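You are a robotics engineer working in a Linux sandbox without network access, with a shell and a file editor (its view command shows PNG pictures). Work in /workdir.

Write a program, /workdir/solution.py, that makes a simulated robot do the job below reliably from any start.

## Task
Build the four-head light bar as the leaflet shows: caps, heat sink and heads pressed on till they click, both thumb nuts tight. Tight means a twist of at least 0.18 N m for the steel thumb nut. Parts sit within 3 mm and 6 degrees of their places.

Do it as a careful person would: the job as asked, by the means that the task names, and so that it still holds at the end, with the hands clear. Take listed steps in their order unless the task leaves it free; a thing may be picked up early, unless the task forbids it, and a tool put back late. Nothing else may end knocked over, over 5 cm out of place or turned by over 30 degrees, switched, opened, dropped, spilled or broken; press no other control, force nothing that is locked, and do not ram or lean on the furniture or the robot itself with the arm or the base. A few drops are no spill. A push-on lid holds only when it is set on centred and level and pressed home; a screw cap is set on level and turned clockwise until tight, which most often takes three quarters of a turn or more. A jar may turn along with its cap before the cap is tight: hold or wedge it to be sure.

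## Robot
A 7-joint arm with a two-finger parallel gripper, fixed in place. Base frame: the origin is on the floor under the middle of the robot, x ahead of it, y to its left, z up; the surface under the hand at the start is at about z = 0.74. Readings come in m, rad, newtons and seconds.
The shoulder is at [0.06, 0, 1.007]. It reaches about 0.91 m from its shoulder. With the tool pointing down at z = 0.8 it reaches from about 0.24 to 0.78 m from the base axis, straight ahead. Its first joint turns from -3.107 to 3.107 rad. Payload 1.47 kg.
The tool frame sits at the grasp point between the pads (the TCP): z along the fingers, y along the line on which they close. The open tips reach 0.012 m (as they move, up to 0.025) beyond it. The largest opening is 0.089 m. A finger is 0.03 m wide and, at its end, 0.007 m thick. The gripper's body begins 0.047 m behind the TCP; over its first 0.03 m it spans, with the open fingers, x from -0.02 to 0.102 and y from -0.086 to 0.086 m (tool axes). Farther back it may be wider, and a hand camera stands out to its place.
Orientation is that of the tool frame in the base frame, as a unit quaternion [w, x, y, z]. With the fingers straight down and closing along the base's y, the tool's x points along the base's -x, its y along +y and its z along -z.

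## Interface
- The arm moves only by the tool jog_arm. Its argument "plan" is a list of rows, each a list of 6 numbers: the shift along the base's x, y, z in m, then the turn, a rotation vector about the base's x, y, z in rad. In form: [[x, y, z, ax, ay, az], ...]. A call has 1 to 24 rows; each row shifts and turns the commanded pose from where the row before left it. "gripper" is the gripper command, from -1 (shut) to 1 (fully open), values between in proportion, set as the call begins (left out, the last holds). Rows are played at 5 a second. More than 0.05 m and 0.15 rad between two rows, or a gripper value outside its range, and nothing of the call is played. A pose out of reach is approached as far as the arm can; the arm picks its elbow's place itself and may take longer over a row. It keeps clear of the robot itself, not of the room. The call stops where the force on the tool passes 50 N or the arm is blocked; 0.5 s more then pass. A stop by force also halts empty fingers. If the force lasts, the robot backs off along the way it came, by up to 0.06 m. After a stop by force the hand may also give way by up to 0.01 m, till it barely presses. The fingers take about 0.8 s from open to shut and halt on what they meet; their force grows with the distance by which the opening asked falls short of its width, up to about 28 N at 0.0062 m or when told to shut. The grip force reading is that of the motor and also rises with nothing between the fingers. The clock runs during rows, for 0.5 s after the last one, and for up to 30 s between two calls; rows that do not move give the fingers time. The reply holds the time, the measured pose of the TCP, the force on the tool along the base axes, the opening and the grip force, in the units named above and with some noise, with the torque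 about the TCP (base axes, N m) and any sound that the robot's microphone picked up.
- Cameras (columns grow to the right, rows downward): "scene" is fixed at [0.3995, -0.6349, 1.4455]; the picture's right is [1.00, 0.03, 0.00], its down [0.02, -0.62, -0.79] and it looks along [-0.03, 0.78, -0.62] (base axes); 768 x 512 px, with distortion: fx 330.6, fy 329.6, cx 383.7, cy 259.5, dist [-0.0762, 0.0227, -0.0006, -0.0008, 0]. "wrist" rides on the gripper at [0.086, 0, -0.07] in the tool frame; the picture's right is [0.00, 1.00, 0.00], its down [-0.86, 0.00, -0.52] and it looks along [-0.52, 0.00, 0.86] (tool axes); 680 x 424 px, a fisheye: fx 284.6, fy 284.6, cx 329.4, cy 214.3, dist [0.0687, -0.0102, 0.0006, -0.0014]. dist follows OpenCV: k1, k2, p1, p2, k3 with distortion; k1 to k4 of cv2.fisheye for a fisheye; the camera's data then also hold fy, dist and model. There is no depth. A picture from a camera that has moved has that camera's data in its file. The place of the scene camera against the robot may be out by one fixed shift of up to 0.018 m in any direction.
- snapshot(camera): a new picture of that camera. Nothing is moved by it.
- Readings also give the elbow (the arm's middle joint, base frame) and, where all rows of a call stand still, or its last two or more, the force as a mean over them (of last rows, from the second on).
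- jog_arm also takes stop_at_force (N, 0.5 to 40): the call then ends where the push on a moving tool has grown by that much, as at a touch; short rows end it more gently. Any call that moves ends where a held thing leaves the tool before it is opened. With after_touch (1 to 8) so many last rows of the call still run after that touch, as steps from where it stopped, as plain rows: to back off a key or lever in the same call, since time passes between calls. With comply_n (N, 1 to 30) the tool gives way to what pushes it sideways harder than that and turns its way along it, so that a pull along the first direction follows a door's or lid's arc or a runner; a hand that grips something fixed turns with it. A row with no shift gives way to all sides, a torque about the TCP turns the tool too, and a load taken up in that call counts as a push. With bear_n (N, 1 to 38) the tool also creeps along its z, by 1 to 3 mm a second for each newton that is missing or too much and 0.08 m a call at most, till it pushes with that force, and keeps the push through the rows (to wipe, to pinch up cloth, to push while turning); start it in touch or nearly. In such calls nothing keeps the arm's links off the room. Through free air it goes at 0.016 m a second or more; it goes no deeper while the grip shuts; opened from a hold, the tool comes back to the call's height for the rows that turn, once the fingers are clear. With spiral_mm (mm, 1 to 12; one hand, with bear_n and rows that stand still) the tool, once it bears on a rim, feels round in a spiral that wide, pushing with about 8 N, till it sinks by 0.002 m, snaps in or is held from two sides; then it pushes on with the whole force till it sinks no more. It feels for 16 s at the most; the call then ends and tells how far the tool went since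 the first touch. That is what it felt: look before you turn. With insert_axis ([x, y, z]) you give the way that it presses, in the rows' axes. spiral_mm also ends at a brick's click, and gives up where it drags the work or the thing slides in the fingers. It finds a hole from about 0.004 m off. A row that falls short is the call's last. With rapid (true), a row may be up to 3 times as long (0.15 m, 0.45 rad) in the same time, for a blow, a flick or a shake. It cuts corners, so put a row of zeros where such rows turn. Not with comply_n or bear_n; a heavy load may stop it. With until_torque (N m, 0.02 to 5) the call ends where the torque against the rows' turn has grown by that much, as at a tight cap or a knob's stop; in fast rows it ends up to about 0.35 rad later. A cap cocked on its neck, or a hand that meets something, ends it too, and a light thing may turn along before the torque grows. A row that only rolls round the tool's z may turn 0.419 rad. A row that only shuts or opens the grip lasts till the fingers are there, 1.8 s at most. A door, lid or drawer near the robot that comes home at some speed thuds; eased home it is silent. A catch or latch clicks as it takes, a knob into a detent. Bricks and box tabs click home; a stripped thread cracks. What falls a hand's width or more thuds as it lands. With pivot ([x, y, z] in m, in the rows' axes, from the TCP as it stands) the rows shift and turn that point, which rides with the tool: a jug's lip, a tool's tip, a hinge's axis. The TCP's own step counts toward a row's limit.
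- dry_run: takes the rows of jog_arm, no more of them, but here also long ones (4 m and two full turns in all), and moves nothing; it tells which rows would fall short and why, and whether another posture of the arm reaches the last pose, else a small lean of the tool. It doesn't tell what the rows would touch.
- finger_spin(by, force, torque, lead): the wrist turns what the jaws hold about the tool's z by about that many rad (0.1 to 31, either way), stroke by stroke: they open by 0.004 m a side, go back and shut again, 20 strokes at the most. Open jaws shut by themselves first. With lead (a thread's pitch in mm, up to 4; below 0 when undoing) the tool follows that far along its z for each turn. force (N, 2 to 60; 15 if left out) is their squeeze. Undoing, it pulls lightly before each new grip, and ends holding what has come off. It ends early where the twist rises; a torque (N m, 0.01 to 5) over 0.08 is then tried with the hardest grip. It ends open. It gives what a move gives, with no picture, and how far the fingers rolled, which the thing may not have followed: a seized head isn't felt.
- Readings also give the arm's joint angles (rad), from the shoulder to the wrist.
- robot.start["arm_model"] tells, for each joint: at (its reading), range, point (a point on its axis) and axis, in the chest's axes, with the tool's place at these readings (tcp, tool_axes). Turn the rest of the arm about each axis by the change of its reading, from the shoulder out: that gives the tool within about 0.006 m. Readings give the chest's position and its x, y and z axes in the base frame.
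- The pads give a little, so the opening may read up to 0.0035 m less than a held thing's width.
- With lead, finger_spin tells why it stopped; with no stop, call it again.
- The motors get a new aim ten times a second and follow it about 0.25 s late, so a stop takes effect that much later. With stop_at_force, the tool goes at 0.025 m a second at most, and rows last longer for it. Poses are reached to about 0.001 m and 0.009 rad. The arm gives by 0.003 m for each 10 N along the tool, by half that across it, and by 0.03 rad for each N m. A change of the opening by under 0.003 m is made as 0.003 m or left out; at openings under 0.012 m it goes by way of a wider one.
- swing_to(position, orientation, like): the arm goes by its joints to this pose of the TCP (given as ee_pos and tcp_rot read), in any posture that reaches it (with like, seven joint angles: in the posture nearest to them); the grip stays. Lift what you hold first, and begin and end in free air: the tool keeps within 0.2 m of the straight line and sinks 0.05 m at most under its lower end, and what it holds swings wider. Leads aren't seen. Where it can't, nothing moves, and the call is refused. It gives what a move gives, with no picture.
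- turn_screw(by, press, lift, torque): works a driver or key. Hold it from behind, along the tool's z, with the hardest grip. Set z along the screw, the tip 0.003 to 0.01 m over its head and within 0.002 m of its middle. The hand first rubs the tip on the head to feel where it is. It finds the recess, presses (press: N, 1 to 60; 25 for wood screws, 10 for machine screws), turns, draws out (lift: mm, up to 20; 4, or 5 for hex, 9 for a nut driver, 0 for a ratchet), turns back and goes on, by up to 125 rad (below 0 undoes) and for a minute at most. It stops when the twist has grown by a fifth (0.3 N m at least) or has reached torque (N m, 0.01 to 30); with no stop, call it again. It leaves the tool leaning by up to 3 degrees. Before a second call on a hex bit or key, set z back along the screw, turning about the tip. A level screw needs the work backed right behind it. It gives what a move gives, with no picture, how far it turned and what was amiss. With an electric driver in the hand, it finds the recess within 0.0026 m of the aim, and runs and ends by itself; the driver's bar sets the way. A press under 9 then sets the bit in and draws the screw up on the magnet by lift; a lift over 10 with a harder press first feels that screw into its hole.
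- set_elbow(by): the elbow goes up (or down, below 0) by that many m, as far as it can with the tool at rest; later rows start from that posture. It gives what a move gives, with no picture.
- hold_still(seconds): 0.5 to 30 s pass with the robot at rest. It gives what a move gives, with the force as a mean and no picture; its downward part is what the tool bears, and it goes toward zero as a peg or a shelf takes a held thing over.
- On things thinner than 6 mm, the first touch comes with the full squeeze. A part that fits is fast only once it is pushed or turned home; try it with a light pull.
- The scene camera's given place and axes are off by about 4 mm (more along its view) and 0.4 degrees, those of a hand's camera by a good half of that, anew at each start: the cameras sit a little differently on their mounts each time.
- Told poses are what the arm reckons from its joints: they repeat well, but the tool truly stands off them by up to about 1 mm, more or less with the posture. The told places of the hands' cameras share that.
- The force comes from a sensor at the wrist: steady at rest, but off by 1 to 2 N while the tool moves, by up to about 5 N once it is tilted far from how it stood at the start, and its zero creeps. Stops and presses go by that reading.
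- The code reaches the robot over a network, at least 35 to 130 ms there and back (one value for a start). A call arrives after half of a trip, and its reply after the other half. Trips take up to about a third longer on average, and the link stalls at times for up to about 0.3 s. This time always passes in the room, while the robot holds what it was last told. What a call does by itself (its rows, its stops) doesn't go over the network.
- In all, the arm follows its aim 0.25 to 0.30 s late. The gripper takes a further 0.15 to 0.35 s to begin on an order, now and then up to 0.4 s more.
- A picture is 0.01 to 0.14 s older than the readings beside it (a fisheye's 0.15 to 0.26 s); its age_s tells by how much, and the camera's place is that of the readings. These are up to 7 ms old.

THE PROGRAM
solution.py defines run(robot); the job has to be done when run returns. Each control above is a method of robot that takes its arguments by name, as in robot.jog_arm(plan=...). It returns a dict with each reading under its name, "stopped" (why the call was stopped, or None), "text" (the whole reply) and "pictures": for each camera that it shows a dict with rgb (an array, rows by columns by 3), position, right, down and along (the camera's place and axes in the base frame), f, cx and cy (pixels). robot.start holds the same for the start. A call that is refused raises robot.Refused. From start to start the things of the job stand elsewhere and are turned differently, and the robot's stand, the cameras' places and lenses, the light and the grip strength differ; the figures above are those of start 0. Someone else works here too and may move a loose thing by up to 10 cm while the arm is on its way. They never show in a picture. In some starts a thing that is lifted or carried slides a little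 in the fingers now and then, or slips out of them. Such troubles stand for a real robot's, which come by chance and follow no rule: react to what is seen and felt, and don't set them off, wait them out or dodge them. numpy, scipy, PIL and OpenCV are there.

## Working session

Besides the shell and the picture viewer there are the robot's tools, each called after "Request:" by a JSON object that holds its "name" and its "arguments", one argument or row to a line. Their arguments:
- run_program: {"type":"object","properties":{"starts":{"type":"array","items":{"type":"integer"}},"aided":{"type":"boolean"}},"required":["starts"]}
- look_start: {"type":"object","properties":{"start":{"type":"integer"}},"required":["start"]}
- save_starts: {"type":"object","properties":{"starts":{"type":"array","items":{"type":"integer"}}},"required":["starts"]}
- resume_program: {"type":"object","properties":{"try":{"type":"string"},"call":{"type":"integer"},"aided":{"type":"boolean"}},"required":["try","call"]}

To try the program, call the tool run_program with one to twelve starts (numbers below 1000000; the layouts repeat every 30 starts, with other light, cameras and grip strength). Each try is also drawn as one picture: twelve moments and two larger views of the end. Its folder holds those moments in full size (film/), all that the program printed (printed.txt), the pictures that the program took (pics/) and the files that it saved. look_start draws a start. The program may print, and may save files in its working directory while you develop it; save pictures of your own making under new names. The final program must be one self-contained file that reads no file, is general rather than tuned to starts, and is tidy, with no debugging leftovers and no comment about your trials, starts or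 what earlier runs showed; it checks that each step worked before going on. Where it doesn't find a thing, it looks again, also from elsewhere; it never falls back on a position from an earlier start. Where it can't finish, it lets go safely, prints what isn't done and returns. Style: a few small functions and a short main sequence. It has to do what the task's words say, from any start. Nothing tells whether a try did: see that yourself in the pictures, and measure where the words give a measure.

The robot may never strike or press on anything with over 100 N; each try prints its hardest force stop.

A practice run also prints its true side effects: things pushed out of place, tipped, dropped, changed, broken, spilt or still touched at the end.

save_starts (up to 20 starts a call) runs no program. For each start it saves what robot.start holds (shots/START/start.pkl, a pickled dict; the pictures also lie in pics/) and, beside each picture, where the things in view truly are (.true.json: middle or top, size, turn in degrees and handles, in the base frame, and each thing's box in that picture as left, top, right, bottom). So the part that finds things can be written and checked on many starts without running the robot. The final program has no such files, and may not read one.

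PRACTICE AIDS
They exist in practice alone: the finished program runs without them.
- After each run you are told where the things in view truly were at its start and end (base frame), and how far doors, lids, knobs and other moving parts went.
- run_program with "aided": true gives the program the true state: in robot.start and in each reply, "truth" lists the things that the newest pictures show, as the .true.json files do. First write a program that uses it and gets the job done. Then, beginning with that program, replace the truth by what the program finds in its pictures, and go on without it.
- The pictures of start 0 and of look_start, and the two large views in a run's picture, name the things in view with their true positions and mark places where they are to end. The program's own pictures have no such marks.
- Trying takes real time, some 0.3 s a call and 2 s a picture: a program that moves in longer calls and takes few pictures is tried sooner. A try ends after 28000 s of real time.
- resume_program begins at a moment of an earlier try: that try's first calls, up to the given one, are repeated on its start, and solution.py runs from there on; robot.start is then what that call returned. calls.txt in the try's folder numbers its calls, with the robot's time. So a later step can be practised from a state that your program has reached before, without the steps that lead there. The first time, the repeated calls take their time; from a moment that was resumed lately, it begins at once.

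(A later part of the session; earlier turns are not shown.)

```bash
cd /workdir; cat src/a_geom.py src/b_view.py src/c_arm.py
```

```text
import itertools
import math
from dataclasses import dataclass, field
from functools import cached_property, lru_cache

import cv2
import numpy as np
from scipy import ndimage
from scipy.spatial.transform import Rotation

MM = 0.001
TURN = 2 * math.pi
UP = np.array([0.0, 0.0, 1.0])
FINGERS_DOWN = np.diag([-1.0, 1.0, -1.0, 1.0])


class Trouble(Exception):
    """A step did not work out."""


# ---------------------------------------------------------------- geometry

def pose(xyz=(0, 0, 0), turn=(0, 0, 0)):
    """A 4x4 pose from a place and a rotation vector."""
    T = np.eye(4)
    T[:3, :3] = cv2.Rodrigues(np.array(turn, float))[0]
    T[:3, 3] = xyz
    return T


def upright(xyz, yaw):
    return pose(xyz, (0, 0, yaw))


def shifted(T, shift):
    return pose(shift) @ T


def turned_about(point, turn):
    return pose(point, turn) @ pose(-np.asarray(point))


def inverse(T):
    return np.linalg.inv(T)


def apply(T, points):
    return np.asarray(points) @ T[:3, :3].T + T[:3, 3]


def yaw_of(T):
    return math.atan2(T[1, 0], T[0, 0])


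def lean_of(T):
    return math.acos(min(1.0, abs(T[2, 2])))


def turn_between(A, B):
    return Rotation.from_matrix(B[:3, :3] @ A[:3, :3].T).as_rotvec()


def wrap(angle, period=TURN):
    return (angle + period / 2) % period - period / 2


def norm(v):
    return float(np.linalg.norm(v))


def apart(a, b):
    """The level distance between two points."""
    return math.hypot(a[0] - b[0], a[1] - b[1])


def prism(corners, z0, z1):
    """The vertices, in m, of an upright convex prism that is given in mm."""
    return MM * np.array([(x, y, z) for z in sorted({z0, z1}) for x, y in corners], float)


def cylinder(diameter, z0, z1, x=0.0, y=0.0, sides=32):
    angles = np.arange(sides) * TURN / sides
    return prism(diameter / 2 * np.c_[np.cos(angles), np.sin(angles)] + (x, y), z0, z1)


def box(length, width, z0, z1, x=0.0, y=0.0, bevel=0.0):
    a, b = length / 2, width / 2
    corners = {(sx * (a - dx) + x, sy * (b - dy) + y)
               for sx in (-1, 1) for sy in (-1, 1) for dx, dy in ((bevel, 0), (0, bevel))}
    return prism(sorted(corners), z0, z1)


# ---------------------------------------------------------------- pictures

class View:
    """A picture from the wrist's fisheye camera, with the pose that it was taken from."""

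    def __init__(self, picture, mount=np.eye(4), in_front=()):
        self.told = np.eye(4)
        self.told[:3] = np.c_[picture["right"], picture["down"], picture["along"],
                              picture["position"]]
        self.focal = np.array([picture["f"], picture["fy"]])
        self.middle = np.array([picture["cx"], picture["cy"]])
        self.dist = picture["dist"]
        self.rgb = picture["rgb"]
        self.size = np.array(self.rgb.shape[1::-1])
        self.remount(mount)
        self.free = self.lit_area() & ~self.mask_of(in_front, grow=4)

    def remount(self, mount):
        self.pose = self.told @ mount
        self.eye = self.pose[:3, 3]

    def lit_area(self):
        u, v = np.meshgrid(*[np.arange(n) for n in self.size])
        inside = (np.minimum(u, v) > 2) & (u < self.size[0] - 3) & (v < self.size[1] - 3)
        return inside & (np.hypot(u - self.size[0] / 2, v - self.size[1] / 2) < 0.46 * self.size[0])

    def stretch(self, angle):
        k, a2 = self.dist, angle * angle
        return 1 + a2 * (k[0] + a2 * (k[1] + a2 * (k[2] + a2 * k[3])))

    def project(self, points):
        local = (points - self.eye) @ self.pose[:3, :3]
        off = np.hypot(local[..., 0], local[..., 1]) + 1e-12
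        angle = np.minimum(np.arctan2(off, local[..., 2]), 1.6)
        return local[..., :2] * (angle * self.stretch(angle) / off)[..., None] * self.focal + self.middle

    def clarity(self, points):
        """Greater for points that are seen from near by and from straight above."""
        rel = self.eye - points
        square = (rel * rel).sum(-1)
        return np.maximum(rel[..., 2], 0) ** 4 / square ** 3

    @cached_property
    def channels(self):
        r, g, b = cv2.split(cv2.GaussianBlur(self.rgb.astype(np.float32), (0, 0), 0.7))
        return dict(bright=(r + g + b) / 3, dark=-(r + g + b) / 3, blue=1.5 * (b - r), brown=r - b,
                    red=r - g, grey=r + b - 2 * g)

    @cached_property
    def stuff(self):
        """Images from 0 to 1 of what is wood, and of what is neither wood nor the green bench."""
        level = np.log(cv2.GaussianBlur(self.rgb.astype(np.float32), (0, 0), 0.7) + 12)
        tint = level[..., 1:2] - level[..., ::2]
        green = self.free & (tint.sum(-1) > 0.35) & (tint.min(-1) > 0) & (level[..., 1] > 4)
        if green.sum() < 500:
            return dict.fromkeys(("wood", "part"), np.full(green.shape, np.nan))
        bench = np.median(tint[green], 0)
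        wood = np.clip(((tint - bench) @ (-1, 1) - 0.3) / 0.2, 0, 1)
        other_tint = (np.linalg.norm(tint - bench, axis=-1) / norm(bench) - 0.3) / 0.4
        darker = (np.median(level[..., 1][green]) - level[..., 1] - 0.6) / 0.3
        return dict(wood=wood, part=np.clip(np.maximum(other_tint, darker), 0, 1) * (1 - wood))

    def sample(self, image, pixels):
        return ndimage.map_coordinates(image, [pixels[..., 1], pixels[..., 0]], order=1,
                                       output=np.float32)

    def sees(self, points):
        return self.sample(self.free.view(np.uint8), self.project(points)) > 0.99

    def outline(self, solid, step=2.0):
        """Points on a convex solid's silhouette, their pixels and outward directions there."""
        rel = solid - self.eye
        axes = FINGERS_DOWN[:3, :3] if rel[:, 2].max() < -0.02 else self.pose[:3, :3]
        local = rel @ axes
        flat = (local[:, :2] / np.maximum(local[:, 2:], 1e-3)).astype(np.float32)
        ring = solid[cv2.convexHull(flat, returnPoints=False)[:, 0]]
        ring = np.vstack([ring, ring[:1]])
        run = np.r_[0, np.cumsum(np.linalg.norm(np.diff(self.project(ring), axis=0), axis=1))]
        marks = np.linspace(0, run[-1], int(np.clip(run[-1] / step, 12, 300)), endpoint=False)
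        points = np.stack([np.interp(marks, run, ring[:, i]) for i in range(3)], 1)
        pixels = self.project(points)
        along = np.roll(pixels, -1, 0) - np.roll(pixels, 1, 0)
        outward = along[:, ::-1] * (1, -1) / (np.linalg.norm(along, axis=1, keepdims=True) + 1e-9)
        return points, pixels, outward

    def paint(self, outlines, grow=0):
        mask = np.zeros(self.size[::-1], np.uint8)
        for pixels in outlines:
            cv2.fillPoly(mask, [np.round(pixels * 8).astype(np.int32)], 1, shift=3)
        if grow:
            mask = cv2.dilate(mask, np.ones((2 * grow + 1,) * 2, np.uint8))
        return mask > 0

    def mask_of(self, solids, grow=0):
        return self.paint([self.outline(solid)[1] for solid in solids], grow)


@dataclass
class Patch:
    """Convex solids whose common outline is stronger in one colour channel than what surrounds it."""
    channel: str
    solids: list
    hidden_by: list = field(default_factory=list)
    weight: float = 1.0


@dataclass
class Edges:
    """Points of a model's outline, in its frame, with the pixels at which a picture shows them."""
    view: View
    points: np.ndarray
    pixels: np.ndarray
    outward: np.ndarray
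    strength: np.ndarray
    weight: np.ndarray
    bloom: np.ndarray

    def misses(self, T, bloom=0.0):
        shown = self.view.project(apply(T, self.points))
        return ((shown - self.pixels) * self.outward).sum(1) + bloom * self.bloom


def strongest_step(view, image, pixels, outward, reach):
    """Where the image falls most steeply along each outward direction, and how clearly."""
    steps = np.arange(-reach - 1, reach + 1.01, 0.5)
    values = view.sample(image, pixels[:, None] + steps[:, None] * outward[:, None])
    fall = values[:, :-2] - values[:, 2:]
    steps = steps[1:-1]
    best = (fall * np.exp(-0.5 * (steps / reach) ** 2))[:, 1:-1].argmax(1) + 1
    before, peak, after = (fall[np.arange(len(best)), best + i] for i in (-1, 0, 1))
    bend = np.minimum(before - 2 * peak + after, -1e-3)
    offset = steps[best] + 0.5 * np.clip(0.5 * (before - after) / bend, -2, 2)
    return pixels + offset[:, None] * outward, np.clip((peak - 3) / 9, 0, 1)


def find_edges(view, patches, T, reach, hidden):
    rows = []
    for patch in patches:
        outlines = [view.outline(apply(T, solid)) for solid in patch.solids]
        points, pixels, outward = (np.concatenate(part) for part in zip(*outlines))
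        closed = hidden | view.mask_of([apply(T, s) for s in patch.hidden_by], grow=2)
        covered = closed | view.paint([o[1] for o in outlines])
        keep = view.sample((~closed).view(np.uint8), pixels) > 0.99
        keep &= view.sample((~covered).view(np.uint8), pixels + 2.5 * outward) > 0.5
        found, strength = strongest_step(view, view.channels[patch.channel], pixels[keep],
                                         outward[keep], reach)
        bloom = {"bright": 1.0, "dark": -1.0}.get(patch.channel, 0.0)
        rows.append((apply(inverse(T), points[keep]), found, outward[keep], strength,
                     np.full(len(found), patch.weight), np.full(len(found), bloom)))
    return Edges(view, *(np.concatenate(part) for part in zip(*rows)))


def solve(misses, weights, spread, scale):
    """Robust least squares for small corrections, each expected within its spread of zero."""
    x = np.zeros(len(spread))
    base = misses(x)
    slopes = np.stack([(misses(1e-3 * s * e) - base) / 1e-3
                       for s, e in zip(spread, np.eye(len(x)))], 1)
    for _ in range(8):
        weight = weights / (1 + ((base + slopes @ x) / scale) ** 2) ** 2
        x = np.linalg.solve(slopes.T * weight @ slopes + np.eye(len(x)), -slopes.T * weight @ base)
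    return x * spread


# ---------------------------------------------------------------- the arm

MAX_GAP = 0.089
STILL = [0.0] * 6
# Width, thickness and the stretch from the tip, in mm, of the pieces of a finger and its links.
FINGER = ((30, 7.5, 0, 6), (30, 15.3, 6, 41), (31, 20, 41, 46), (31, 26, 46, 52), (31, 42, 52, 100))
FINGER_AS_SEEN = ((31, 7.5, 0, 14), (31, 13, 12, 42), (26, 24, 42, 54), (24, 42, 54, 95))
PALM = [box(58, 104, -77, -47, x=9), box(76, 104, -170, -77), box(84, 84, -290, -170),
        box(80, 44, -125, -47, x=62)]
PALM_AS_SEEN = [box(44, 104, -60, -47), box(76, 104, -80, -60)]


def tip_depth(gap):
    """How far the finger tips reach beyond the TCP at this opening."""
    return math.sqrt(0.055 ** 2 - (gap / 2 - 0.009) ** 2) - 0.030


def fingers(pieces, gap, play=0.0):
    """Boxes round the fingers in the tool frame, over all that they sweep if they open by play."""
    tip, half, play = tip_depth(gap) / MM, gap / 2 / MM, play / MM
    return [box(wide, thick + play, tip - high, tip - low, y=side * (half + (thick + play) / 2))
            for side in (-1, 1) for wide, thick, low, high in pieces]


def skin(solid, spacing=0.0045):
    """Points all over the faces of the box round a solid."""
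    low, high = solid.min(0), solid.max(0)
    axes = [np.linspace(a, b, math.ceil((b - a) / spacing) + 1) for a, b in zip(low, high)]
    points = np.stack(np.meshgrid(*axes), -1).reshape(-1, 3)
    return points[((points == low) | (points == high)).any(1)]


@lru_cache(maxsize=32)
def hand_points(gap, play=0.0):
    return np.vstack([skin(s) for s in fingers(FINGER, gap, play)] + [skin(s, 0.008) for s in PALM])


def step_between(A, B):
    return np.r_[B[:3, 3] - A[:3, 3], turn_between(A, B)]


def pointing_down(xyz, yaw, lean=0.0):
    """A tool pose with the camera on the side that yaw gives, the fingers leaning toward it."""
    return upright(xyz, yaw + math.pi) @ FINGERS_DOWN @ pose(turn=(0, lean, 0))


class Arm:
    """The robot's readings and its moves, by poses instead of rows."""

    def __init__(self, robot):
        self.robot = robot
        self.model = robot.start["arm_model"]
        self.chest = np.array(robot.start["chest position"])
        self.shoulder = self.chest + self.model["point"][1]
        self.mount = np.eye(4)
        self.clicks = 0
        self.read(robot.start)
        self.camera = inverse(self.tool) @ self.view(robot.start).told

    def read(self, reply):
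        w, x, y, z = reply["tcp_rot"]
        self.tool = pose(reply["ee_pos"], Rotation.from_quat([x, y, z, w]).as_rotvec())
        self.joints = np.array(reply["joint angles"])
        self.gap = reply["finger_gap"]
        self.clicks += str(reply.get("heard")).count("snap")
        return reply

    @property
    def tcp(self):
        return self.tool[:3, 3]

    def forward(self, joints):
        """The tool's pose at these joint angles, and a point on each joint's axis with that axis."""
        T, lines = np.eye(4), []
        for angle, at, point, axis in zip(joints, *(self.model[k] for k in ("at", "point", "axis"))):
            point, axis = self.chest + point, np.array(axis)
            lines.append((apply(T, point), T[:3, :3] @ axis))
            T = T @ turned_about(point, axis * (angle - at))
        home = pose(self.chest + self.model["tcp"])
        home[:3, :3] = np.transpose(self.model["tool_axes"])
        return T @ home, *np.transpose(lines, (1, 0, 2))

    def forearm(self, joints):
        """Points under the links from the elbow to the hand."""
        elbow, _, wrist, flange = self.forward(joints)[1][3:]
        spine = np.vstack([np.linspace(elbow, wrist, 16), np.linspace(wrist, flange, 6)])
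        return (spine[:, None] + np.vstack([cylinder(90, -25, -25, sides=12), cylinder(40, -48, -48, sides=6)])).reshape(-1, 3)

    def polar(self, T):
        """Bearing and distance from the shoulder's axis, height, lean and roll of a tool pose."""
        x, y, _ = T[:3, 3] - self.shoulder
        bearing = math.atan2(y, x)
        local = upright((0, 0, 0), -bearing) @ T
        axis = np.cross(-UP, local[:3, 2])
        lean = axis * lean_of(T) / max(norm(axis), 1e-9)
        roll = yaw_of(pose(turn=-lean) @ local)
        return np.array([bearing, math.hypot(x, y), T[2, 3], lean[0], lean[1], roll])

    def from_polar(self, bearing, distance, z, lean_x=0.0, lean_y=0.0, roll=0.0):
        return (upright(self.shoulder * (1, 1, 0), bearing) @ pose((distance, 0, z), (lean_x, lean_y, 0))
                @ pointing_down((0, 0, 0), roll))

    def posture(self, T):
        """Joint angles with the elbow up that reach T with some reserve, or None."""
        if not 0.25 < norm(apply(T, (0, 0, -0.27)) - self.shoulder) < 0.82:
            return None
        bearing, *_, roll = self.polar(T)
        joints, free = np.array([bearing, 0.5, 0, 1.5, 0, 1.0, -roll]), [0, 1, 3, 4, 5, 6]
        for _ in range(20):
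            now, points, axes = self.forward(joints)
            miss = step_between(now, T)
            if norm(miss) < 5e-4:
                low, high = np.transpose(self.model["range"])
                fits = np.all((joints > low + 0.15) & (joints < high - 0.15))
                return joints if fits and joints[3] > 0.68 else None
            J = np.c_[np.cross(axes, now[:3, 3] - points), axes][free].T
            joints[free] += np.clip(np.linalg.solve(J.T @ J + 1e-4 * np.eye(6), J.T @ miss), -0.4, 0.4)
        return None

    def jog(self, rows, gap=None, **options):
        """Play the rows. Gives the reason if they were stopped."""
        if gap is not None:
            options["gripper"] = float(np.clip(2 * gap / MAX_GAP - 1, -1, 1))
        for first in range(0, len(rows), 24):
            plan = [[float(v) for v in row] for row in rows[first:first + 24]]
            stopped = self.read(self.robot.jog_arm(plan=plan, **options))["stopped"]
            if stopped:
                return stopped
        return None

    def follow(self, path, step, **options):
        """Move along path(0..1), easing in and out."""
        def rows(count):
            poses = [path(0.5 * t + 0.25 - 0.25 * math.cos(math.pi * t))
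                     for t in np.linspace(0, 1, count + 1)]
            return np.array([step_between(a, b) for a, b in zip(poses, poses[1:])])
        probe = 16 * rows(16)
        need = max(np.linalg.norm(probe[:, :3], axis=1).max() / step,
                   np.linalg.norm(probe[:, 3:], axis=1).max() / 0.14)
        return self.jog(rows(math.ceil(need + 1e-6)), **options)

    def through(self, poses, step):
        """Move through these poses without a halt."""
        rows = []
        for a, b in zip([self.tool, *poses], poses):
            row = step_between(a, b)
            count = math.ceil(max(norm(row[:3]) / step, norm(row[3:]) / 0.14, 1))
            rows += [row / count] * count
        return self.jog(rows)

    def line_to(self, goal, step=0.03, **options):
        start = self.tool
        shift, turn = goal[:3, 3] - start[:3, 3], turn_between(start, goal)
        return self.follow(lambda t: shifted(turned_about(start[:3, 3], t * turn) @ start, t * shift),
                           step, **options)

    def rise(self, height, step=0.03, **options):
        return self.line_to(shifted(self.tool, height * UP), step, **options)

    def sink(self, depth, force, step=0.002):
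        """Go straight down till the push has grown by force."""
        count = max(1, math.ceil(depth / step))
        return self.jog([[0, 0, -depth / count, 0, 0, 0]] * count, stop_at_force=force)

    def swing_to(self, goal):
        """Go to the goal by the joints, or else round the shoulder."""
        x, y, z, w = Rotation.from_matrix(goal[:3, :3]).as_quat()
        joints = self.posture(goal)
        if joints is None:
            raise Trouble("a place is out of reach")
        try:
            stopped = self.read(self.robot.swing_to(position=goal[:3, 3].tolist(), orientation=[w, x, y, z],
                                                    like=joints.tolist()))["stopped"]
        except self.robot.Refused:
            start, end = self.polar(self.tool), self.polar(goal)
            stopped = self.follow(lambda t: self.from_polar(*(start + t * (end - start))), 0.04)
        if stopped and norm(self.tcp - goal[:3, 3]) > 0.01:
            raise Trouble(f"the arm was stopped on its way: {stopped}")

    def set_gap(self, gap):
        self.jog([STILL], gap=gap)

    def aimed_at(self, target, yaw, lean, distance):
        """The tool pose that has the target in the middle of the picture."""
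        T = pointing_down((0, 0, 0), yaw, lean)
        return shifted(T, target - apply(T @ self.camera, (0, 0, distance)))

    def view(self, reply):
        hand = fingers(FINGER_AS_SEEN, self.gap) + PALM_AS_SEEN
        return View(reply["pictures"]["wrist"], self.mount, [apply(self.tool, s) for s in hand])

    def look(self, gap=None):
        self.jog([STILL], gap=gap)
        return self.view(self.robot.snapshot(camera="wrist"))
```

```bash
cd /workdir; cat src/d_models.py src/e_find.py
```

```text
# ---------------------------------------------------------------- the kit
# Sizes are in mm. A part's frame has its origin under its middle. The bar's x runs along it and
# its y toward its back.

@dataclass(frozen=True)
class Grip:
    """Ways to hold a part. The yaw is the side that the hand's camera is on."""
    width: float
    tip: float                  # the fingers' lowest corner over the part's foot
    yaws: tuple
    leans: tuple = (0,)
    shifts: tuple = (0,)        # of the fingers toward the camera's side
    skews: tuple = (0,)         # turns by which closing fingers bring the part square to them
    play: float = 7             # room for each finger as it comes down
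    corner: float = 12          # how far toward their lower corner leaning fingers hold it

    def pose(self, yaw, lean=0.0, shift=0.0):
        """The tool's pose in the part's frame."""
        along = min(self.corner, 40 * abs(lean))
        height = self.tip + (15 - along) * abs(math.sin(lean))
        return (upright((0, 0, 0), yaw) @ pointing_down((MM * shift, 0, MM * height), 0, lean)
                @ pose((MM * along * np.sign(lean), 0, -tip_depth(self.width * MM))))

    @property
    def points(self):
        return hand_points(self.width * MM, self.play * MM)

    @property
    def open_gap(self):
        return (self.width + 2 * self.play) * MM


@dataclass
class Seat:
    """Where parts of a kind go on the bar, with the heights of their foot on the way in."""
    places: list
    rim: float                  # it touches nothing above this
    entered: float              # it is in its guides below this
    home: float
    press: tuple = None         # the opening with which finger tips press on it, and its height there
    yaw: float = 0.0
    clicks: bool = False
    thread: float = 0.0         # how much further it is screwed down


@dataclass(eq=False)
class Kind:
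    """A sort of thing, in one of the ways in which it can lie."""
    name: str
    solids: list
    look: list
    face: list = ()             # the flat shapes that it shows from above
    period: float = 0.0         # the turn after which it looks the same; 0 if it is round
    seat: Seat = None
    grips: list = ()            # in which it can be fitted or, if it is tipped, turned up
    other_grips: list = ()      # in which it can be put somewhere handier
    reaches: tuple = (5, 3, 2)  # how many pixels away its edges are sought, round by round
    stuff: str = "part"
    upright: "Kind" = None      # what it is when it isn't tipped

    @property
    def part(self):
        return self.upright or self


@dataclass(eq=False)
class Thing:
    kind: Kind
    pose: np.ndarray

    @property
    def solids(self):
        return [apply(self.pose, solid) for solid in self.kind.solids]

    @property
    def middle(self):
        return apply(self.pose, self.kind.solids[0].mean(0))


def solids_of(things):
    return [solid for thing in things for solid in thing.solids]


def turns(count, first=0.0):
    return tuple(first + TURN * i / count for i in range(count))


BENCH_Z = 0.74
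PLATE_TOP, BLOCK_TOP, POST_TOP, STUD_TOP, SCREW_TOP = 40.0, 85.0, 104.5, 79.0, 102.0
POSTS = [(x, 0) for x in (-155.3, -51.8, 51.8, 155.3)]
BAYS = [(x, 0) for x in (-103.55, 103.55)]
STUDS = [(x, y) for x, _ in BAYS for y in (37.0, -37.0)]
SCREWS = [(x, 0) for x in (-208.0, 208.0)]
LEANS = (0, 0.15, -0.15, 0.3, -0.3, 0.45, -0.45, 0.6, 0.7, 0.8, 0.9, 1.0)
SKEWS = (0.3, -0.3, 0.55, -0.55)
ANY = turns(24)

POST_SOLIDS = [box(13.2, 13.2, PLATE_TOP, POST_TOP, *at, bevel=1) for at in POSTS]
DARK_SOLIDS = (POST_SOLIDS + [cylinder(29.2, PLATE_TOP, 45.8, *at) for at in POSTS]
               + [box(44.3, 100.6, PLATE_TOP, BLOCK_TOP, x, bevel=1.5) for x in (-212.5, 212.5)])
FLANGE = [(sx * x, sy * y) for x, y in ((46, 8), (26, 22)) for sx in (-1, 1) for sy in (-1, 1)]
CONNECTORS = [box(8, 56, 1.6, 12.3, x) for x in (-21, 21)]
RED_BLOCK = box(18, 8, 1.6, 11.4, -8, 36)
CAPACITORS = box(22, 9, 1.6, 12, 9.5, -35)
FAN = box(38, 38, 52.5, 71.5)

BAR = Kind("bar",
           [box(470, 102, 0, PLATE_TOP), *DARK_SOLIDS,
            *[cylinder(3.5, PLATE_TOP, STUD_TOP, *at, sides=6) for at in STUDS],
            *[cylinder(6, BLOCK_TOP, SCREW_TOP, *at, sides=8) for at in SCREWS]],
           [Patch("dark", DARK_SOLIDS)])

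STRIP = Kind("peg strip", [box(160, 36, 0, 6), box(126, 3, 6, 15)],
             [Patch("brown", [box(160, 36, 0, 6)])], [box(160, 36, 6, 6)], TURN / 2, stuff="wood")

LEAFLET = Kind("leaflet", [box(420, 200 - 10 * i, 0, 22 + 17.3 * i, y=100 + 5 * i) for i in range(15)],
               [Patch("bright", [np.vstack([box(420, 0, 4.5, 4.5), box(420, 0, 261.7, 261.7, y=148.5)])])],
               [box(420, 140, 4, 4, y=70)], TURN)

SLEEVE = Kind("sleeve", [cylinder(15, 0, 27.5)],
              [Patch("bright", [cylinder(14.9, 0, 27.4)]), Patch("dark", [cylinder(4, 27.4, 27.4)])],
              [cylinder(15, 27, 27)], 0,
              Seat(STUDS, rim=79.5, entered=75, home=40, press=(7, 27.5)),
              [Grip(15, 13, ANY), Grip(15, 13, ANY, shifts=(0, 9, -9), play=3.5)],
              [Grip(15, 10, ANY, LEANS), Grip(15, 19, ANY, LEANS, play=4, corner=15)])

MOTOR = Kind("motor", [box(42, 42, 0, 27.5), prism(FLANGE, 27.5, 30), cylinder(13, 30, 34.6)],
             [Patch("bright", [prism(FLANGE, 30, 30)]),
              Patch("dark", [cylinder(4.2, 30, 30, x) for x in (-37, 37)]
                    + [cylinder(5.3, 30.1, 30.1, x, y) for x in (-18, 18) for y in (-15, 15)])],
             [prism(FLANGE, 30, 30)], TURN / 2,
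             Seat(BAYS, rim=52, entered=47.5, home=40.2, press=(0, 34.6), yaw=TURN / 4),
             [Grip(44, 23, turns(2), play=6)],
             [Grip(44, 14, turns(2), LEANS), Grip(44, 14, turns(2), LEANS, skews=SKEWS, play=20),
              Grip(13, 29.5, ANY, LEANS, play=5, corner=15)])

CAP = Kind("cap", [cylinder(14, 0, 13.5)], [Patch("blue", [cylinder(13.7, 0, 11.9)])],
           [cylinder(14, 9, 9)], 0,
           Seat(STUDS, rim=79.5, entered=75, home=70, press=(0, 13.5), clicks=True),
           [Grip(14, 4, ANY), Grip(14, 4, ANY, shifts=(0, 9, -9), play=3.5)],
           [Grip(14, 2, ANY, LEANS, corner=14), Grip(14, 7, ANY, LEANS, play=3.5, corner=15)])

BOARD = Kind("board", [box(50, 88, 0, 1.6), box(30, 30, 1.6, 8), RED_BLOCK, CAPACITORS, *CONNECTORS],
             [Patch("red", [RED_BLOCK], weight=5),
              Patch("bright", CONNECTORS, [RED_BLOCK, CAPACITORS]),
              Patch("dark", [box(24.5, 24.5, 8, 8)], CONNECTORS),
              Patch("dark", [box(50, 87.6, 0, 1.6)], [RED_BLOCK, CAPACITORS, *CONNECTORS])],
             [box(50, 56, 8, 8), CAPACITORS], TURN,
             Seat([(0, 0)], rim=56, entered=49.3, home=47.7, press=(0, 8)),
             [Grip(50, 3, (TURN / 4,), shifts=(-22,))],
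             [Grip(50, 2.2, turns(2, TURN / 4), LEANS),
              Grip(50, 2.2, turns(2, TURN / 4), LEANS, skews=SKEWS, play=19),
              Grip(79.5, 2.8, turns(2), LEANS, play=4.5)])

SINK = Kind("heat sink", [box(24, 24, 0, 17.5)],
            [Patch("bright", [box(1.9, 1.9, 17.3, 17.3, 5.5 * i, 5.5 * j)
                              for i in range(-2, 3) for j in range(-2, 3)])],
            [box(24, 24, 8, 8)], TURN / 4,
            Seat([(0, 0)], rim=56.5, entered=54.5, home=52, press=(0, 17.5), clicks=True),
            [Grip(24, 10.5, turns(4)), Grip(24, 10.5, turns(4), shifts=(0, 8, -8), play=3.5)],
            [Grip(24, 2, turns(4), LEANS), Grip(24, 8, turns(4), LEANS, skews=SKEWS, play=9)], reaches=(3, 2, 2))

COVER = Kind("cover", [box(470, 111, 0, 52.5), FAN],
             [Patch("grey", [box(469.5, 110.8, 52.5, 52.5)]),
              Patch("dark", [cylinder(22.5, 52.5, 52.5, *at) for at in POSTS], [FAN]),
              Patch("bright", [box(2.1, 29.6, 71, 71, 5.2 * i - 13) for i in range(6)])],
             [box(470, 111, 52.5, 52.5)], TURN / 2,
             Seat([(0, 0)], rim=87, entered=41, home=36.3, press=(0, 71.5)),
             [Grip(38, 55.5, turns(2, TURN / 4), (0, 0.1, 0.2, 0.3, 0.4, 0.5))])

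NUT = Kind("thumb nut", [cylinder(26.5, 0, 14.7)],
           [Patch("bright", [cylinder(26.2, 14.7, 14.7)]), Patch("dark", [cylinder(6.1, 14.7, 14.7)])],
           [cylinder(26, 14.7, 14.7)], 0,
           Seat(SCREWS, rim=102.5, entered=98.5, home=96, press=(0, 14.7), thread=6.3),
           [Grip(25.5, 4, ANY), Grip(25.5, 4, ANY, shifts=(0, 8, -8), play=3.5)],
           [Grip(25.5, 2, ANY, LEANS, corner=14), Grip(25.5, 8, ANY, LEANS, play=3.5, corner=15)])

HEAD = Kind("head", [box(50, 50, 0, 44), cylinder(46, 44, 50)],
            [Patch("dark", [box(49.6, 49.6, 0, 43.5, bevel=1), cylinder(46, 43.5, 47.5)]),
             Patch("bright", [cylinder(39.4, 46.4, 46.4)])],
            [box(50, 50, 43, 43)], TURN / 4,
            Seat(POSTS, rim=105.5, entered=101, home=92.2, press=(38, 50), clicks=True),
            [Grip(50, 22, turns(4)), Grip(50, 22, turns(4), play=3.5)],
            [Grip(50, 18, turns(4), LEANS), Grip(50, 18, turns(4), LEANS, skews=SKEWS, play=18)])


def tipped(kind, angle, period, grips, other_grips):
    """A part that has fallen over by this angle, with its top toward x."""
    T = pose(turn=(0, angle, 0))
    points = apply(T, np.vstack(kind.solids))
    low, high = points.min(0), points.max(0)
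    T = shifted(T, (-(low[0] + high[0]) / 2, 0, -low[2]))
    solids = [apply(T, solid) for solid in kind.solids]
    look = [Patch(patch.channel, [apply(T, solid) for solid in patch.solids]) for patch in kind.look[:1]]
    face = [solid * (1, 1, 0) + 0.6 * (high[2] - low[2]) * UP for solid in solids]
    return Kind(kind.name, solids, look, face, period, None, grips, other_grips, upright=kind)


TIPPED = [
    tipped(SLEEVE, TURN / 4, TURN / 2,
           [Grip(15, 1.5, turns(2), (-0.15,), (6,), play=4, corner=0)],
           [Grip(15, 2, turns(2), LEANS, (0, 10, -10), play=4), Grip(27.5, 2, turns(2, TURN / 4), LEANS, (0, 10, -10), play=4)]),
]
PARTS = (SLEEVE, MOTOR, CAP, BOARD, SINK, COVER, NUT, HEAD)     # in the leaflet's order
SMALL_PARTS = [kind for kind in PARTS if kind is not COVER] + TIPPED


# ---------------------------------------------------------------- finding things

AREA = np.array([(-0.68, -0.26), (0.68, 0.46)])     # the part of the bench round the bar


def nudged(T, x, frame):
    """T shifted by x[:3] and turned by x[3:6], both in the given frame."""
    return frame @ pose(x[:3], x[3:6]) @ inverse(frame) @ T


def fit(views, look, T, spread, reaches, hidden_by=(), frame=None):
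    """Move T till the model's outline lies on the pictures' edges. Also gives the share that does.

    spread tells how far T is likely to be off along and about the axes of frame (else level ones)."""
    frame = pose(T[:3, 3]) if frame is None else frame
    spread = np.r_[np.maximum(spread, 1e-7), 0.3]
    hidden = [~view.free | view.mask_of(hidden_by, grow=3) for view in views]
    for reach in reaches:
        edges = [find_edges(view, look, T, reach, mask) for view, mask in zip(views, hidden)]
        strength = np.concatenate([e.strength for e in edges])
        if len(strength) < 12:
            return T, 0.0

        def misses(x):
            return np.concatenate([e.misses(nudged(T, x, frame), x[6]) for e in edges])

        x = solve(misses, strength, spread, max(0.8, reach / 2))
        share = np.average(strength * (np.abs(misses(x)) < 0.9), weights=np.concatenate([e.weight for e in edges]))
        T = nudged(T, x, frame)
    return T, share


def calibrate(views, bar, mount):
    """The bar's pose and the camera's true seat on the hand, from pictures of the bar."""
    spread = np.r_[[0.004] * 3, 1e-7, 1e-7, 0.01, [0.003] * 3, [0.005] * 3, 0.3]
    for reach in (8, 5, 3, 2, 2):
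        edges = [find_edges(view, BAR.look, bar, reach, ~view.free) for view in views]

        def misses(x):
            for view in views:
                view.remount(mount @ pose(x[6:9], x[9:12]))
            return np.concatenate([e.misses(nudged(bar, x, bar), x[12]) for e in edges])

        x = solve(misses, np.concatenate([e.strength for e in edges]), spread, max(0.8, reach / 2))
        misses(x)
        bar, mount = nudged(bar, x, bar), mount @ pose(x[6:9], x[9:12])
    return bar, mount


class Chart:
    """A level grid of square cells, on which pictures are laid out as seen from above."""

    def __init__(self, frame, area, cell):
        self.frame, self.low, self.cell = frame, np.array(area[0]), cell
        x, y = np.meshgrid(*[np.arange(a + 1.5 * cell, b, 4 * cell) for a, b in zip(*area)])
        self.nodes = apply(frame, np.stack([x, y, 0 * x], -1))

    def spread(self, values):
        return cv2.resize(values.astype(np.float32), None, fx=4, fy=4)

    def lay(self, view, image, height):
        """The image at that height over the chart, with NaN where the picture doesn't show it."""
        return cv2.remap(np.where(view.free, image, np.nan).astype(np.float32),
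                         self.spread(view.project(self.nodes + height * UP)), None,
                         cv2.INTER_LINEAR, borderValue=np.nan)

    def filled(self, views, stuff, height):
        """From 0 to 1 for each cell: how well the pictures agree that something is at that height."""
        seen = np.array([self.lay(view, view.stuff[stuff], height) for view in views])
        weight = np.isfinite(seen) * [self.spread(view.clarity(self.nodes + height * UP)) for view in views]
        weight /= weight.max(0) + 1e-9
        bare = 1 - np.nan_to_num(seen)
        usual = (bare * weight).sum(0) / (weight.sum(0) + 1e-9)
        most = np.maximum(usual, (bare * np.minimum(1, 4 * weight)).max(0))
        return (1 - (usual + most) / 2).astype(np.float32)

    def place(self, row, column, yaw=0.0):
        return self.frame @ upright([*(self.low + self.cell * np.array([column, row])), 0], yaw)

    def stencil(self, solids, yaw, radius):
        """The solids' footprints, turned by yaw, on a square of cells round their origin."""
        half = math.ceil(radius / self.cell)
        out = np.zeros((2 * half + 1,) * 2, np.uint8)
        for solid in solids:
            corners = apply(upright((0, 0, 0), yaw), solid)[:, :2] / self.cell + half
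            cv2.fillConvexPoly(out, cv2.convexHull(np.round(corners * 16).astype(np.int32)), 1, shift=4)
        return out.astype(np.float32)


class Relief:
    """How high some solids, grown by a margin, stand over the bench, in cells of 1 mm."""
    LOW, SHAPE = np.array([-0.85, -0.35]), (1000, 1700)

    def __init__(self, bar, solids, margin=0.0):
        self.to_bar = inverse(bar)
        self.heights = np.zeros(self.SHAPE, np.float32)
        for solid in sorted((apply(self.to_bar, s) for s in solids), key=lambda s: s[:, 2].max()):
            ring = cv2.convexHull(np.round((solid[:, :2] - self.LOW) / MM).astype(np.int32))
            top = float(solid[:, 2].max() + min(margin, 0.003))
            cv2.fillConvexPoly(self.heights, ring, top)
            cv2.polylines(self.heights, [ring], True, top, max(1, round(2 * margin / MM)))

    def gaps(self, points):
        """How far each point could sink before it meets something."""
        local = apply(self.to_bar, points)
        cells = np.clip(np.round((local[:, :2] - self.LOW) / MM).astype(int), 0, np.array(self.SHAPE[::-1]) - 1)
        return local[:, 2] - self.heights[cells[:, 1], cells[:, 0]]

    def headroom(self, points):
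        return float(self.gaps(points).min())

    def hides(self, point, eye):
        return self.headroom(np.linspace(point, eye, 100)) < 0


def spot_bar(view):
    """The bar's rough pose in an overview: a light plate with dark posts between dark blocks."""
    chart = Chart(upright((0, 0, BENCH_Z), 0), ((-0.2, -0.95), (1.15, 0.95)), 0.004)
    light = np.nan_to_num(np.log(chart.lay(view, view.channels["bright"], 0.045) + 20), nan=4.3)
    found = []
    for yaw in np.radians(np.arange(-180, 0, 2.5)):
        plate, dark, near = (chart.stencil(solids, yaw, 0.27) for solids in (
            [box(380, 100, 0, 0)], DARK_SOLIDS, [box(500, 130, 0, 0)]))
        pattern = plate * (1 - dark) - 2 * dark
        score = cv2.filter2D(light, -1, near * (pattern - pattern.sum() / near.sum()))
        found.append((score.max(), chart.place(*np.unravel_index(score.argmax(), score.shape), yaw)))
    rough = max(found, key=lambda f: f[0])[1]
    return fit([view], BAR.look, rough, [0.01, 0.01, 0.003, 0, 0, 0.05], (8, 5, 3, 2))


def radius_of(solids):
    return max(np.linalg.norm(solid[:, :2], axis=1).max() for solid in solids)


def footprints(views, kind, bar):
    """Poses at which the pictures show this shape with bare bench round it, each with its score."""
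    radius = radius_of(kind.face)
    chart = Chart(bar, AREA, 0.002 if radius < 0.06 else 0.004)
    filled = chart.filled(views, kind.stuff, kind.face[0][0, 2])
    best, best_yaw = np.zeros_like(filled), np.zeros_like(filled)
    for yaw in np.linspace(0, kind.period, int(kind.period * radius / chart.cell / 2) + 1, endpoint=False):
        inside = chart.stencil(kind.face, yaw, radius + 3 * chart.cell)
        around = cv2.dilate(inside, cv2.getStructuringElement(cv2.MORPH_ELLIPSE, (5, 5))) - inside
        score = cv2.filter2D(filled, -1, inside / inside.sum() - around / around.sum())
        best_yaw[score > best] = yaw
        best = np.maximum(best, score)
    peaks = np.argwhere((best > 0.35) & (best == ndimage.maximum_filter(best, int(radius / chart.cell) | 1)))
    return [(best[r, c], chart.place(r, c, best_yaw[r, c])) for r, c in peaks]


def refit(thing, views, reaches):
    """The thing as these pictures show it on its support, and the share of its outline that is seen."""
    turn = 0.003 / radius_of(thing.kind.solids) if thing.kind.period else 0
    T, share = fit(views, thing.kind.look, thing.pose, [0.003, 0.003, 0, 0, 0, turn], reaches)
    return Thing(thing.kind, T), share


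def overlap(a, b):
    """Whether the footprints of two things cover much of each other. Things may stand on the strip."""
    if (a.kind is STRIP) != (b.kind is STRIP):
        return False
    rings = [cv2.convexHull(np.vstack(t.solids)[:, :2].astype(np.float32) / np.float32(MM)) for t in (a, b)]
    return cv2.intersectConvexConvex(*rings)[0] > 0.3 * min(map(cv2.contourArea, rings))


def supported(thing, known):
    """The thing lifted onto the strip if it stands within its outline."""
    for strip in (other for other in known if other.kind is STRIP):
        x, y, _ = apply(inverse(strip.pose), thing.middle)
        if abs(x) < 0.08 and abs(y) < 0.018:
            return Thing(thing.kind, shifted(thing.pose, 0.006 * UP))
    return thing


def guesses(views, kind, bar, known):
    """Things of this kind that may be on the bench, each with how well the pictures bear it out."""
    relief = Relief(bar, solids_of(known))
    big, middle = radius_of(kind.face) > 0.06, kind.face[0].mean(0)
    ways = [pose()] + [turned_about(middle, math.pi * UP)] * (kind.period == TURN)
    for (score, T), way in itertools.product(footprints(views, kind, bar), ways):
        thing = supported(Thing(kind, T @ way), known)
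        top = apply(T, middle + 0.01 * UP)
        clear = [v for v in views if v.sees(top[None])[0] and not relief.hides(top, v.eye)]
        best = sorted(clear, key=lambda v: -v.clarity(top))[:5 if big else 3]
        if best and best[0].clarity(top) > 2 and not any(overlap(thing, other) for other in known):
            thing, share = refit(thing, best, (8, 5, 3, 2) if big else kind.reaches)
            thing.q = (round(float(score), 2), round(float(share), 2))  #DEV
            if share > 0.35 and score + share > 1.0:
                yield score + share, thing


def detect(views, bar, known):
    """The things that the pictures show on the bench, beside the known ones."""
    def wanted(kind):
        count = len(kind.part.seat.places) if kind.part.seat else 1
        return sum(thing.kind.part is kind.part for thing in known + found) < count

    found = []
    for kinds in ((COVER, LEAFLET, STRIP), SMALL_PARTS):
        ranked = [guess for kind in filter(wanted, kinds) for guess in guesses(views, kind, bar, known + found)]
        for _, thing in sorted(ranked, key=lambda guess: -guess[0]):
            if wanted(thing.kind) and not any(overlap(thing, other) for other in found):
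                found.append(thing)
    return found


def bench_outline(views, bar):
    """A convex outline, in the base frame, round all of the bench that the pictures show bare."""
    chart = Chart(bar, AREA, 0.004)
    bare = chart.filled(views, "part", 0) + chart.filled(views, "wood", 0) < 0.2
    cells = cv2.convexHull(np.argwhere(ndimage.binary_opening(bare, iterations=3)).astype(np.int32))
    return np.array([chart.place(*cell)[:2, 3] for cell in cells[:, 0]], np.float32)
```

```bash
cd /workdir; cat src/f_plan.py
```

```text
# ---------------------------------------------------------------- planning

MARGINS = {0.008: 0.0, 0.005: 0.4, 0.0025: 1.2}     # room round the hand, and the cost of having no more
TURNED_LEAN = 1.15      # of the tool, when it sets a tipped part up again


@dataclass
class Grasp:
    """A thing, and the tool's pose in the thing's frame."""
    thing: Thing
    grip: Grip
    tool: np.ndarray
    lean: float = 0.0
    skew: float = 0.0
    cost: float = 0.0
    slide: float = 0.0          # how far the thing has slid down in the fingers

    @property
    def pose(self):
        """The tool's pose before the fingers close."""
        return self.thing.pose @ upright((0, 0, 0), self.skew) @ self.tool

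    @property
    def turns_up(self):
        return bool(self.thing.kind.upright) and self.grip in self.thing.kind.grips


@dataclass
class Bench:
    """What is known of the bench, and the arm that works at it."""
    arm: Arm
    fitted: list                    # the bar and what is on it
    loose: list = field(default_factory=list)
    held: Grasp = None
    lost_at: np.ndarray = None      # where a part was last, if it has got away
    outline: np.ndarray = None
    surveys: int = 0
    failed: list = field(default_factory=list)      # tool poses at which a grasp didn't work

    @property
    def bar(self):
        return self.fitted[0].pose

    @property
    def things(self):
        return self.fitted + self.loose

    @property
    def ceiling(self):
        """A height that is safely over everything but the leaflet."""
        return max(s[:, 2].max() for s in solids_of(t for t in self.things if t.kind is not LEAFLET)) + 0.025

    @property
    def carried(self):
        """The held thing, where it is now."""
        return Thing(self.held.thing.kind, shifted(self.arm.tool @ inverse(self.held.tool), -self.held.slide * UP))

    def free_places(self, kind):
        taken = [apply(inverse(self.bar), thing.pose[:3, 3]) / MM for thing in self.fitted if thing.kind is kind]
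        return [place for place in kind.seat.places if all(apart(place, other) > 10 for other in taken)]

    def relief(self, margin, without=None):
        return Relief(self.bar, solids_of(t for t in self.things if t is not without), margin)

    def body(self):
        """Points on the hand and on what it holds, with some room for that to slide, in the tool frame."""
        if not self.held:
            return hand_points(MAX_GAP - 0.07, 0.035)
        skins = apply(self.carried.pose, np.vstack([skin(solid, 0.008) for solid in self.held.thing.kind.solids]))
        return np.vstack([hand_points(self.held.grip.width * MM), apply(inverse(self.arm.tool), skins - 0.01 * UP)])

    def inland(self, point):
        """How far a point is from the bench's edge."""
        return cv2.pointPolygonTest(self.outline, (float(point[0]), float(point[1])), True)


def crowding(reliefs, points):
    """The cost of having the hand's points this near to other things."""
    return next((cost for relief, cost in zip(reliefs, MARGINS.values())
                 if relief.headroom(points) > 0.0008), math.inf)


def reachable(bench, T, relief):
    """Whether the arm gets to T without touching anything, and can lift a thing from there."""
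    joints = bench.arm.posture(T)
    return (joints is not None and relief.headroom(bench.arm.forearm(joints)) > 0
            and bench.arm.posture(shifted(T, (bench.ceiling - BENCH_Z) * UP)) is not None)


def has_failed(bench, T):
    return any(apart(T[:, 3], other[:, 3]) < 0.02 and norm(T - other) < 0.3 for other in bench.failed)


def awkwardness(bench, grasp, reliefs):
    """A cost that grows with the tool's lean and roll and with what is in its way or its sight."""
    T, lean = grasp.pose, abs(grasp.lean)
    if has_failed(bench, T):
        return math.inf
    hidden = reliefs[-1].hides(grasp.thing.middle + 0.01 * UP, apply(T, bench.arm.camera[:3, 3]) + 0.1 * UP)
    return (crowding(reliefs, apply(T, grasp.grip.points)) + hidden + lean + lean ** 2 + abs(grasp.skew)
            + 0.1 * abs(bench.arm.polar(T)[5]))


def grasps(bench, thing, grips):
    """The ways in which the thing can be taken where it is, the best first."""
    reliefs = [bench.relief(margin, without=thing) for margin in MARGINS]
    options = []
    for rank, grip in enumerate(grips):
        for yaw, lean, shift, skew in itertools.product(grip.yaws, grip.leans, grip.shifts, grip.skews):
            options.append(Grasp(thing, grip, grip.pose(yaw, lean, shift), lean, skew))
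            options[-1].cost = rank + awkwardness(bench, options[-1], reliefs)
        options.sort(key=lambda grasp: grasp.cost)
        while options and options[0].cost < (math.inf if grip is grips[-1] else rank + 1):
            grasp = options.pop(0)
            if reachable(bench, grasp.pose, reliefs[1]):
                yield grasp


def fitting_grasp(bench, things):
    """The best grasp in which one of these things can be fitted straight away, or None."""
    options = [next(grasps(bench, thing, thing.kind.grips), None) for thing in things if thing.kind.seat]
    return min(filter(None, options), key=lambda g: g.cost, default=None)


def free_spots(bench, thing):
    """Places on the bench within easy reach that have room for the thing, the best first."""
    relief = bench.relief(0, without=thing)
    room = cv2.distanceTransform((relief.heights == 0).astype(np.uint8), cv2.DIST_L2, 3) * MM
    radius, spots = radius_of(thing.kind.solids), []
    for x, y in itertools.product(*(np.arange(low, high, 0.025) for low, high in AREA.T)):
        point = apply(bench.bar, (x, y, 0))
        column, row = np.round(((x, y) - relief.LOW) / MM).astype(int)
        spare = min(room[row, column], bench.inland(point) - 0.02) - radius
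        if spare > 0.012 and 0.36 < apart(point, bench.arm.shoulder) < 0.66:
            spots.append((abs(apart(point, thing.middle) - 0.2) - 10 * min(spare, 0.06), point))
    return [point for _, point in sorted(spots, key=lambda spot: spot[0])]


def setting(grasp):
    """The tool's pose, leaning toward x, that brings the grasped thing down at the origin."""
    lean = TURNED_LEAN if grasp.turns_up else grasp.lean
    T = pointing_down((0, 0, 0), math.pi * (lean < -0.1), lean)
    solid = apply(T @ inverse(grasp.tool), np.vstack(grasp.thing.kind.solids))
    lowest = min(solid[:, 2].min(), apply(T, grasp.grip.points)[:, 2].min() - MM)
    return shifted(T, -np.r_[solid.mean(0)[:2], lowest])


def parking(bench, grasp):
    """A tool pose for putting the grasped thing down where it can then be taken on, or None."""
    thing, down = grasp.thing, setting(grasp)
    reliefs = [bench.relief(margin, without=thing) for margin in MARGINS]
    onward, rest = thing.kind.grips[0], down @ inverse(grasp.tool)
    if grasp.turns_up:
        onward, rest = thing.kind.part.grips[0], pose()
    again = [rest @ onward.pose(yaw, onward.leans[0], onward.shifts[0])
             for yaw in onward.yaws[::1 + len(onward.yaws) // 8]]

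    def suits(T, grip):
        return (not has_failed(bench, T) and crowding(reliefs, apply(T, grip.points)) < 1
                and reachable(bench, T, reliefs[0]))

    for spot in free_spots(bench, thing)[:150]:
        for roll in (0, 0.5, -0.5, 1, -1, 1.6, -1.6):
            frame = upright(spot, bench.arm.polar(pose(spot))[0] + roll)
            if suits(frame @ down, grasp.grip) and any(suits(frame @ T, onward) for T in again):
                return frame @ down
    return None


def parking_grasp(bench, things):
    """A grasp in which one of these things, or else one that is in their way, can be moved; or None."""
    def distance(other):
        return min(apart(other.middle, thing.middle) for thing in things)

    near = [t for t in bench.loose if t.kind in SMALL_PARTS and t not in things and distance(t) < 0.1]
    for thing in things + sorted(near, key=distance):
        for grips in [thing.kind.grips] * bool(thing.kind.upright) + [thing.kind.other_grips]:
            for grasp in itertools.islice(grasps(bench, thing, grips), 4):
                if parking(bench, grasp) is not None:
                    return grasp
    return None


def seat_pose(bar, grasp, place, height):
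    """The pose of a grasped part over its place, turned so that the camera is behind the bar."""
    kind = grasp.thing.kind
    spare = wrap(TURN / 4 - kind.seat.yaw - yaw_of(grasp.tool))
    turn = round(spare / kind.period) * kind.period if kind.period else spare
    return bar @ upright(MM * np.array([*place, height]), kind.seat.yaw + turn)


def cheapest_way(cost, start, end):
    """The cells on the cheapest way over a grid of costs."""
    steps = [step for step in itertools.product((-1, 0, 1), repeat=2) if any(step)]
    total = np.full(cost.shape, math.inf)
    total[end] = 0
    for _ in range(sum(cost.shape)):
        total = np.min([total] + [np.roll(total, step, (0, 1)) + norm(step) * cost for step in steps], 0)
    way = [start]
    while way[-1] != end:
        way.append(min((tuple(np.add(way[-1], step) % cost.shape) for step in steps), key=total.__getitem__))
    return way + [end]


def route(bench, start, end):
    """Points from start to end that keep over the bare bench where they can."""
    near, far = (bench.relief(bench.held.grip.width * MM / 2 + margin).heights[::10, ::10] for margin in (0.035, 0.07))
    heights = np.maximum(near, far - 0.06)
    rows, columns = np.indices(heights.shape)
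    points = apply(bench.bar, 10 * MM * np.stack([columns, rows, 0 * rows], -1) + (*Relief.LOW, 0))

    def distances(point):
        return np.linalg.norm((points - point)[..., :2], axis=-1)

    risky = (np.apply_along_axis(bench.inland, -1, points) < 0.06) | (abs(distances(bench.arm.shoulder) - 0.49) > 0.19)
    ends = [np.unravel_index(distances(point).argmin(), heights.shape) for point in (start, end)]
    way = np.array([points[cell] for cell in cheapest_way(1 + heights / 0.015 + 20 * risky, *ends)])
    way = ndimage.gaussian_filter1d(way, 2, axis=0, mode="nearest")
    return way + np.linspace(start - way[0], end - way[-1], len(way))


def low_path(bench, goal):
    """Tool poses that lift the held thing and bring it over the goal, just clear of all on the way."""
    arm, relief, body = bench.arm, bench.relief(0.012), bench.body()
    way = route(bench, arm.tcp, goal[:3, 3])[:, :2]
    run = np.r_[0, np.cumsum(np.linalg.norm(np.diff(way, axis=0), axis=1) + 1e-9)]
    first, last = arm.polar(arm.tool)[3:], arm.polar(goal)[3:]
    shares = np.linspace(0, 1, 2 + int(max(run[-1] / 0.018, norm(last - first) / 0.1)))
    places = np.transpose([np.interp(shares * run[-1], run, column) for column in way.T])
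    poses = [arm.from_polar(*arm.polar(pose((x, y, 0)))[:3], *(first + share * (last - first)))
             for (x, y), share in zip(places, shares)]
    needed = np.array([0.012 - relief.headroom(apply(T, body)) for T in poses])
    needed[[0, -1]] = np.maximum(needed[[0, -1]], (arm.tcp[2], goal[2, 3]))
    index = np.arange(len(poses))
    heights = (needed - 0.014 * np.maximum(0, abs(index[:, None] - index) - 1)).max(1)
    return [shifted(T, height * UP) for T, height in zip(poses, heights)]
```

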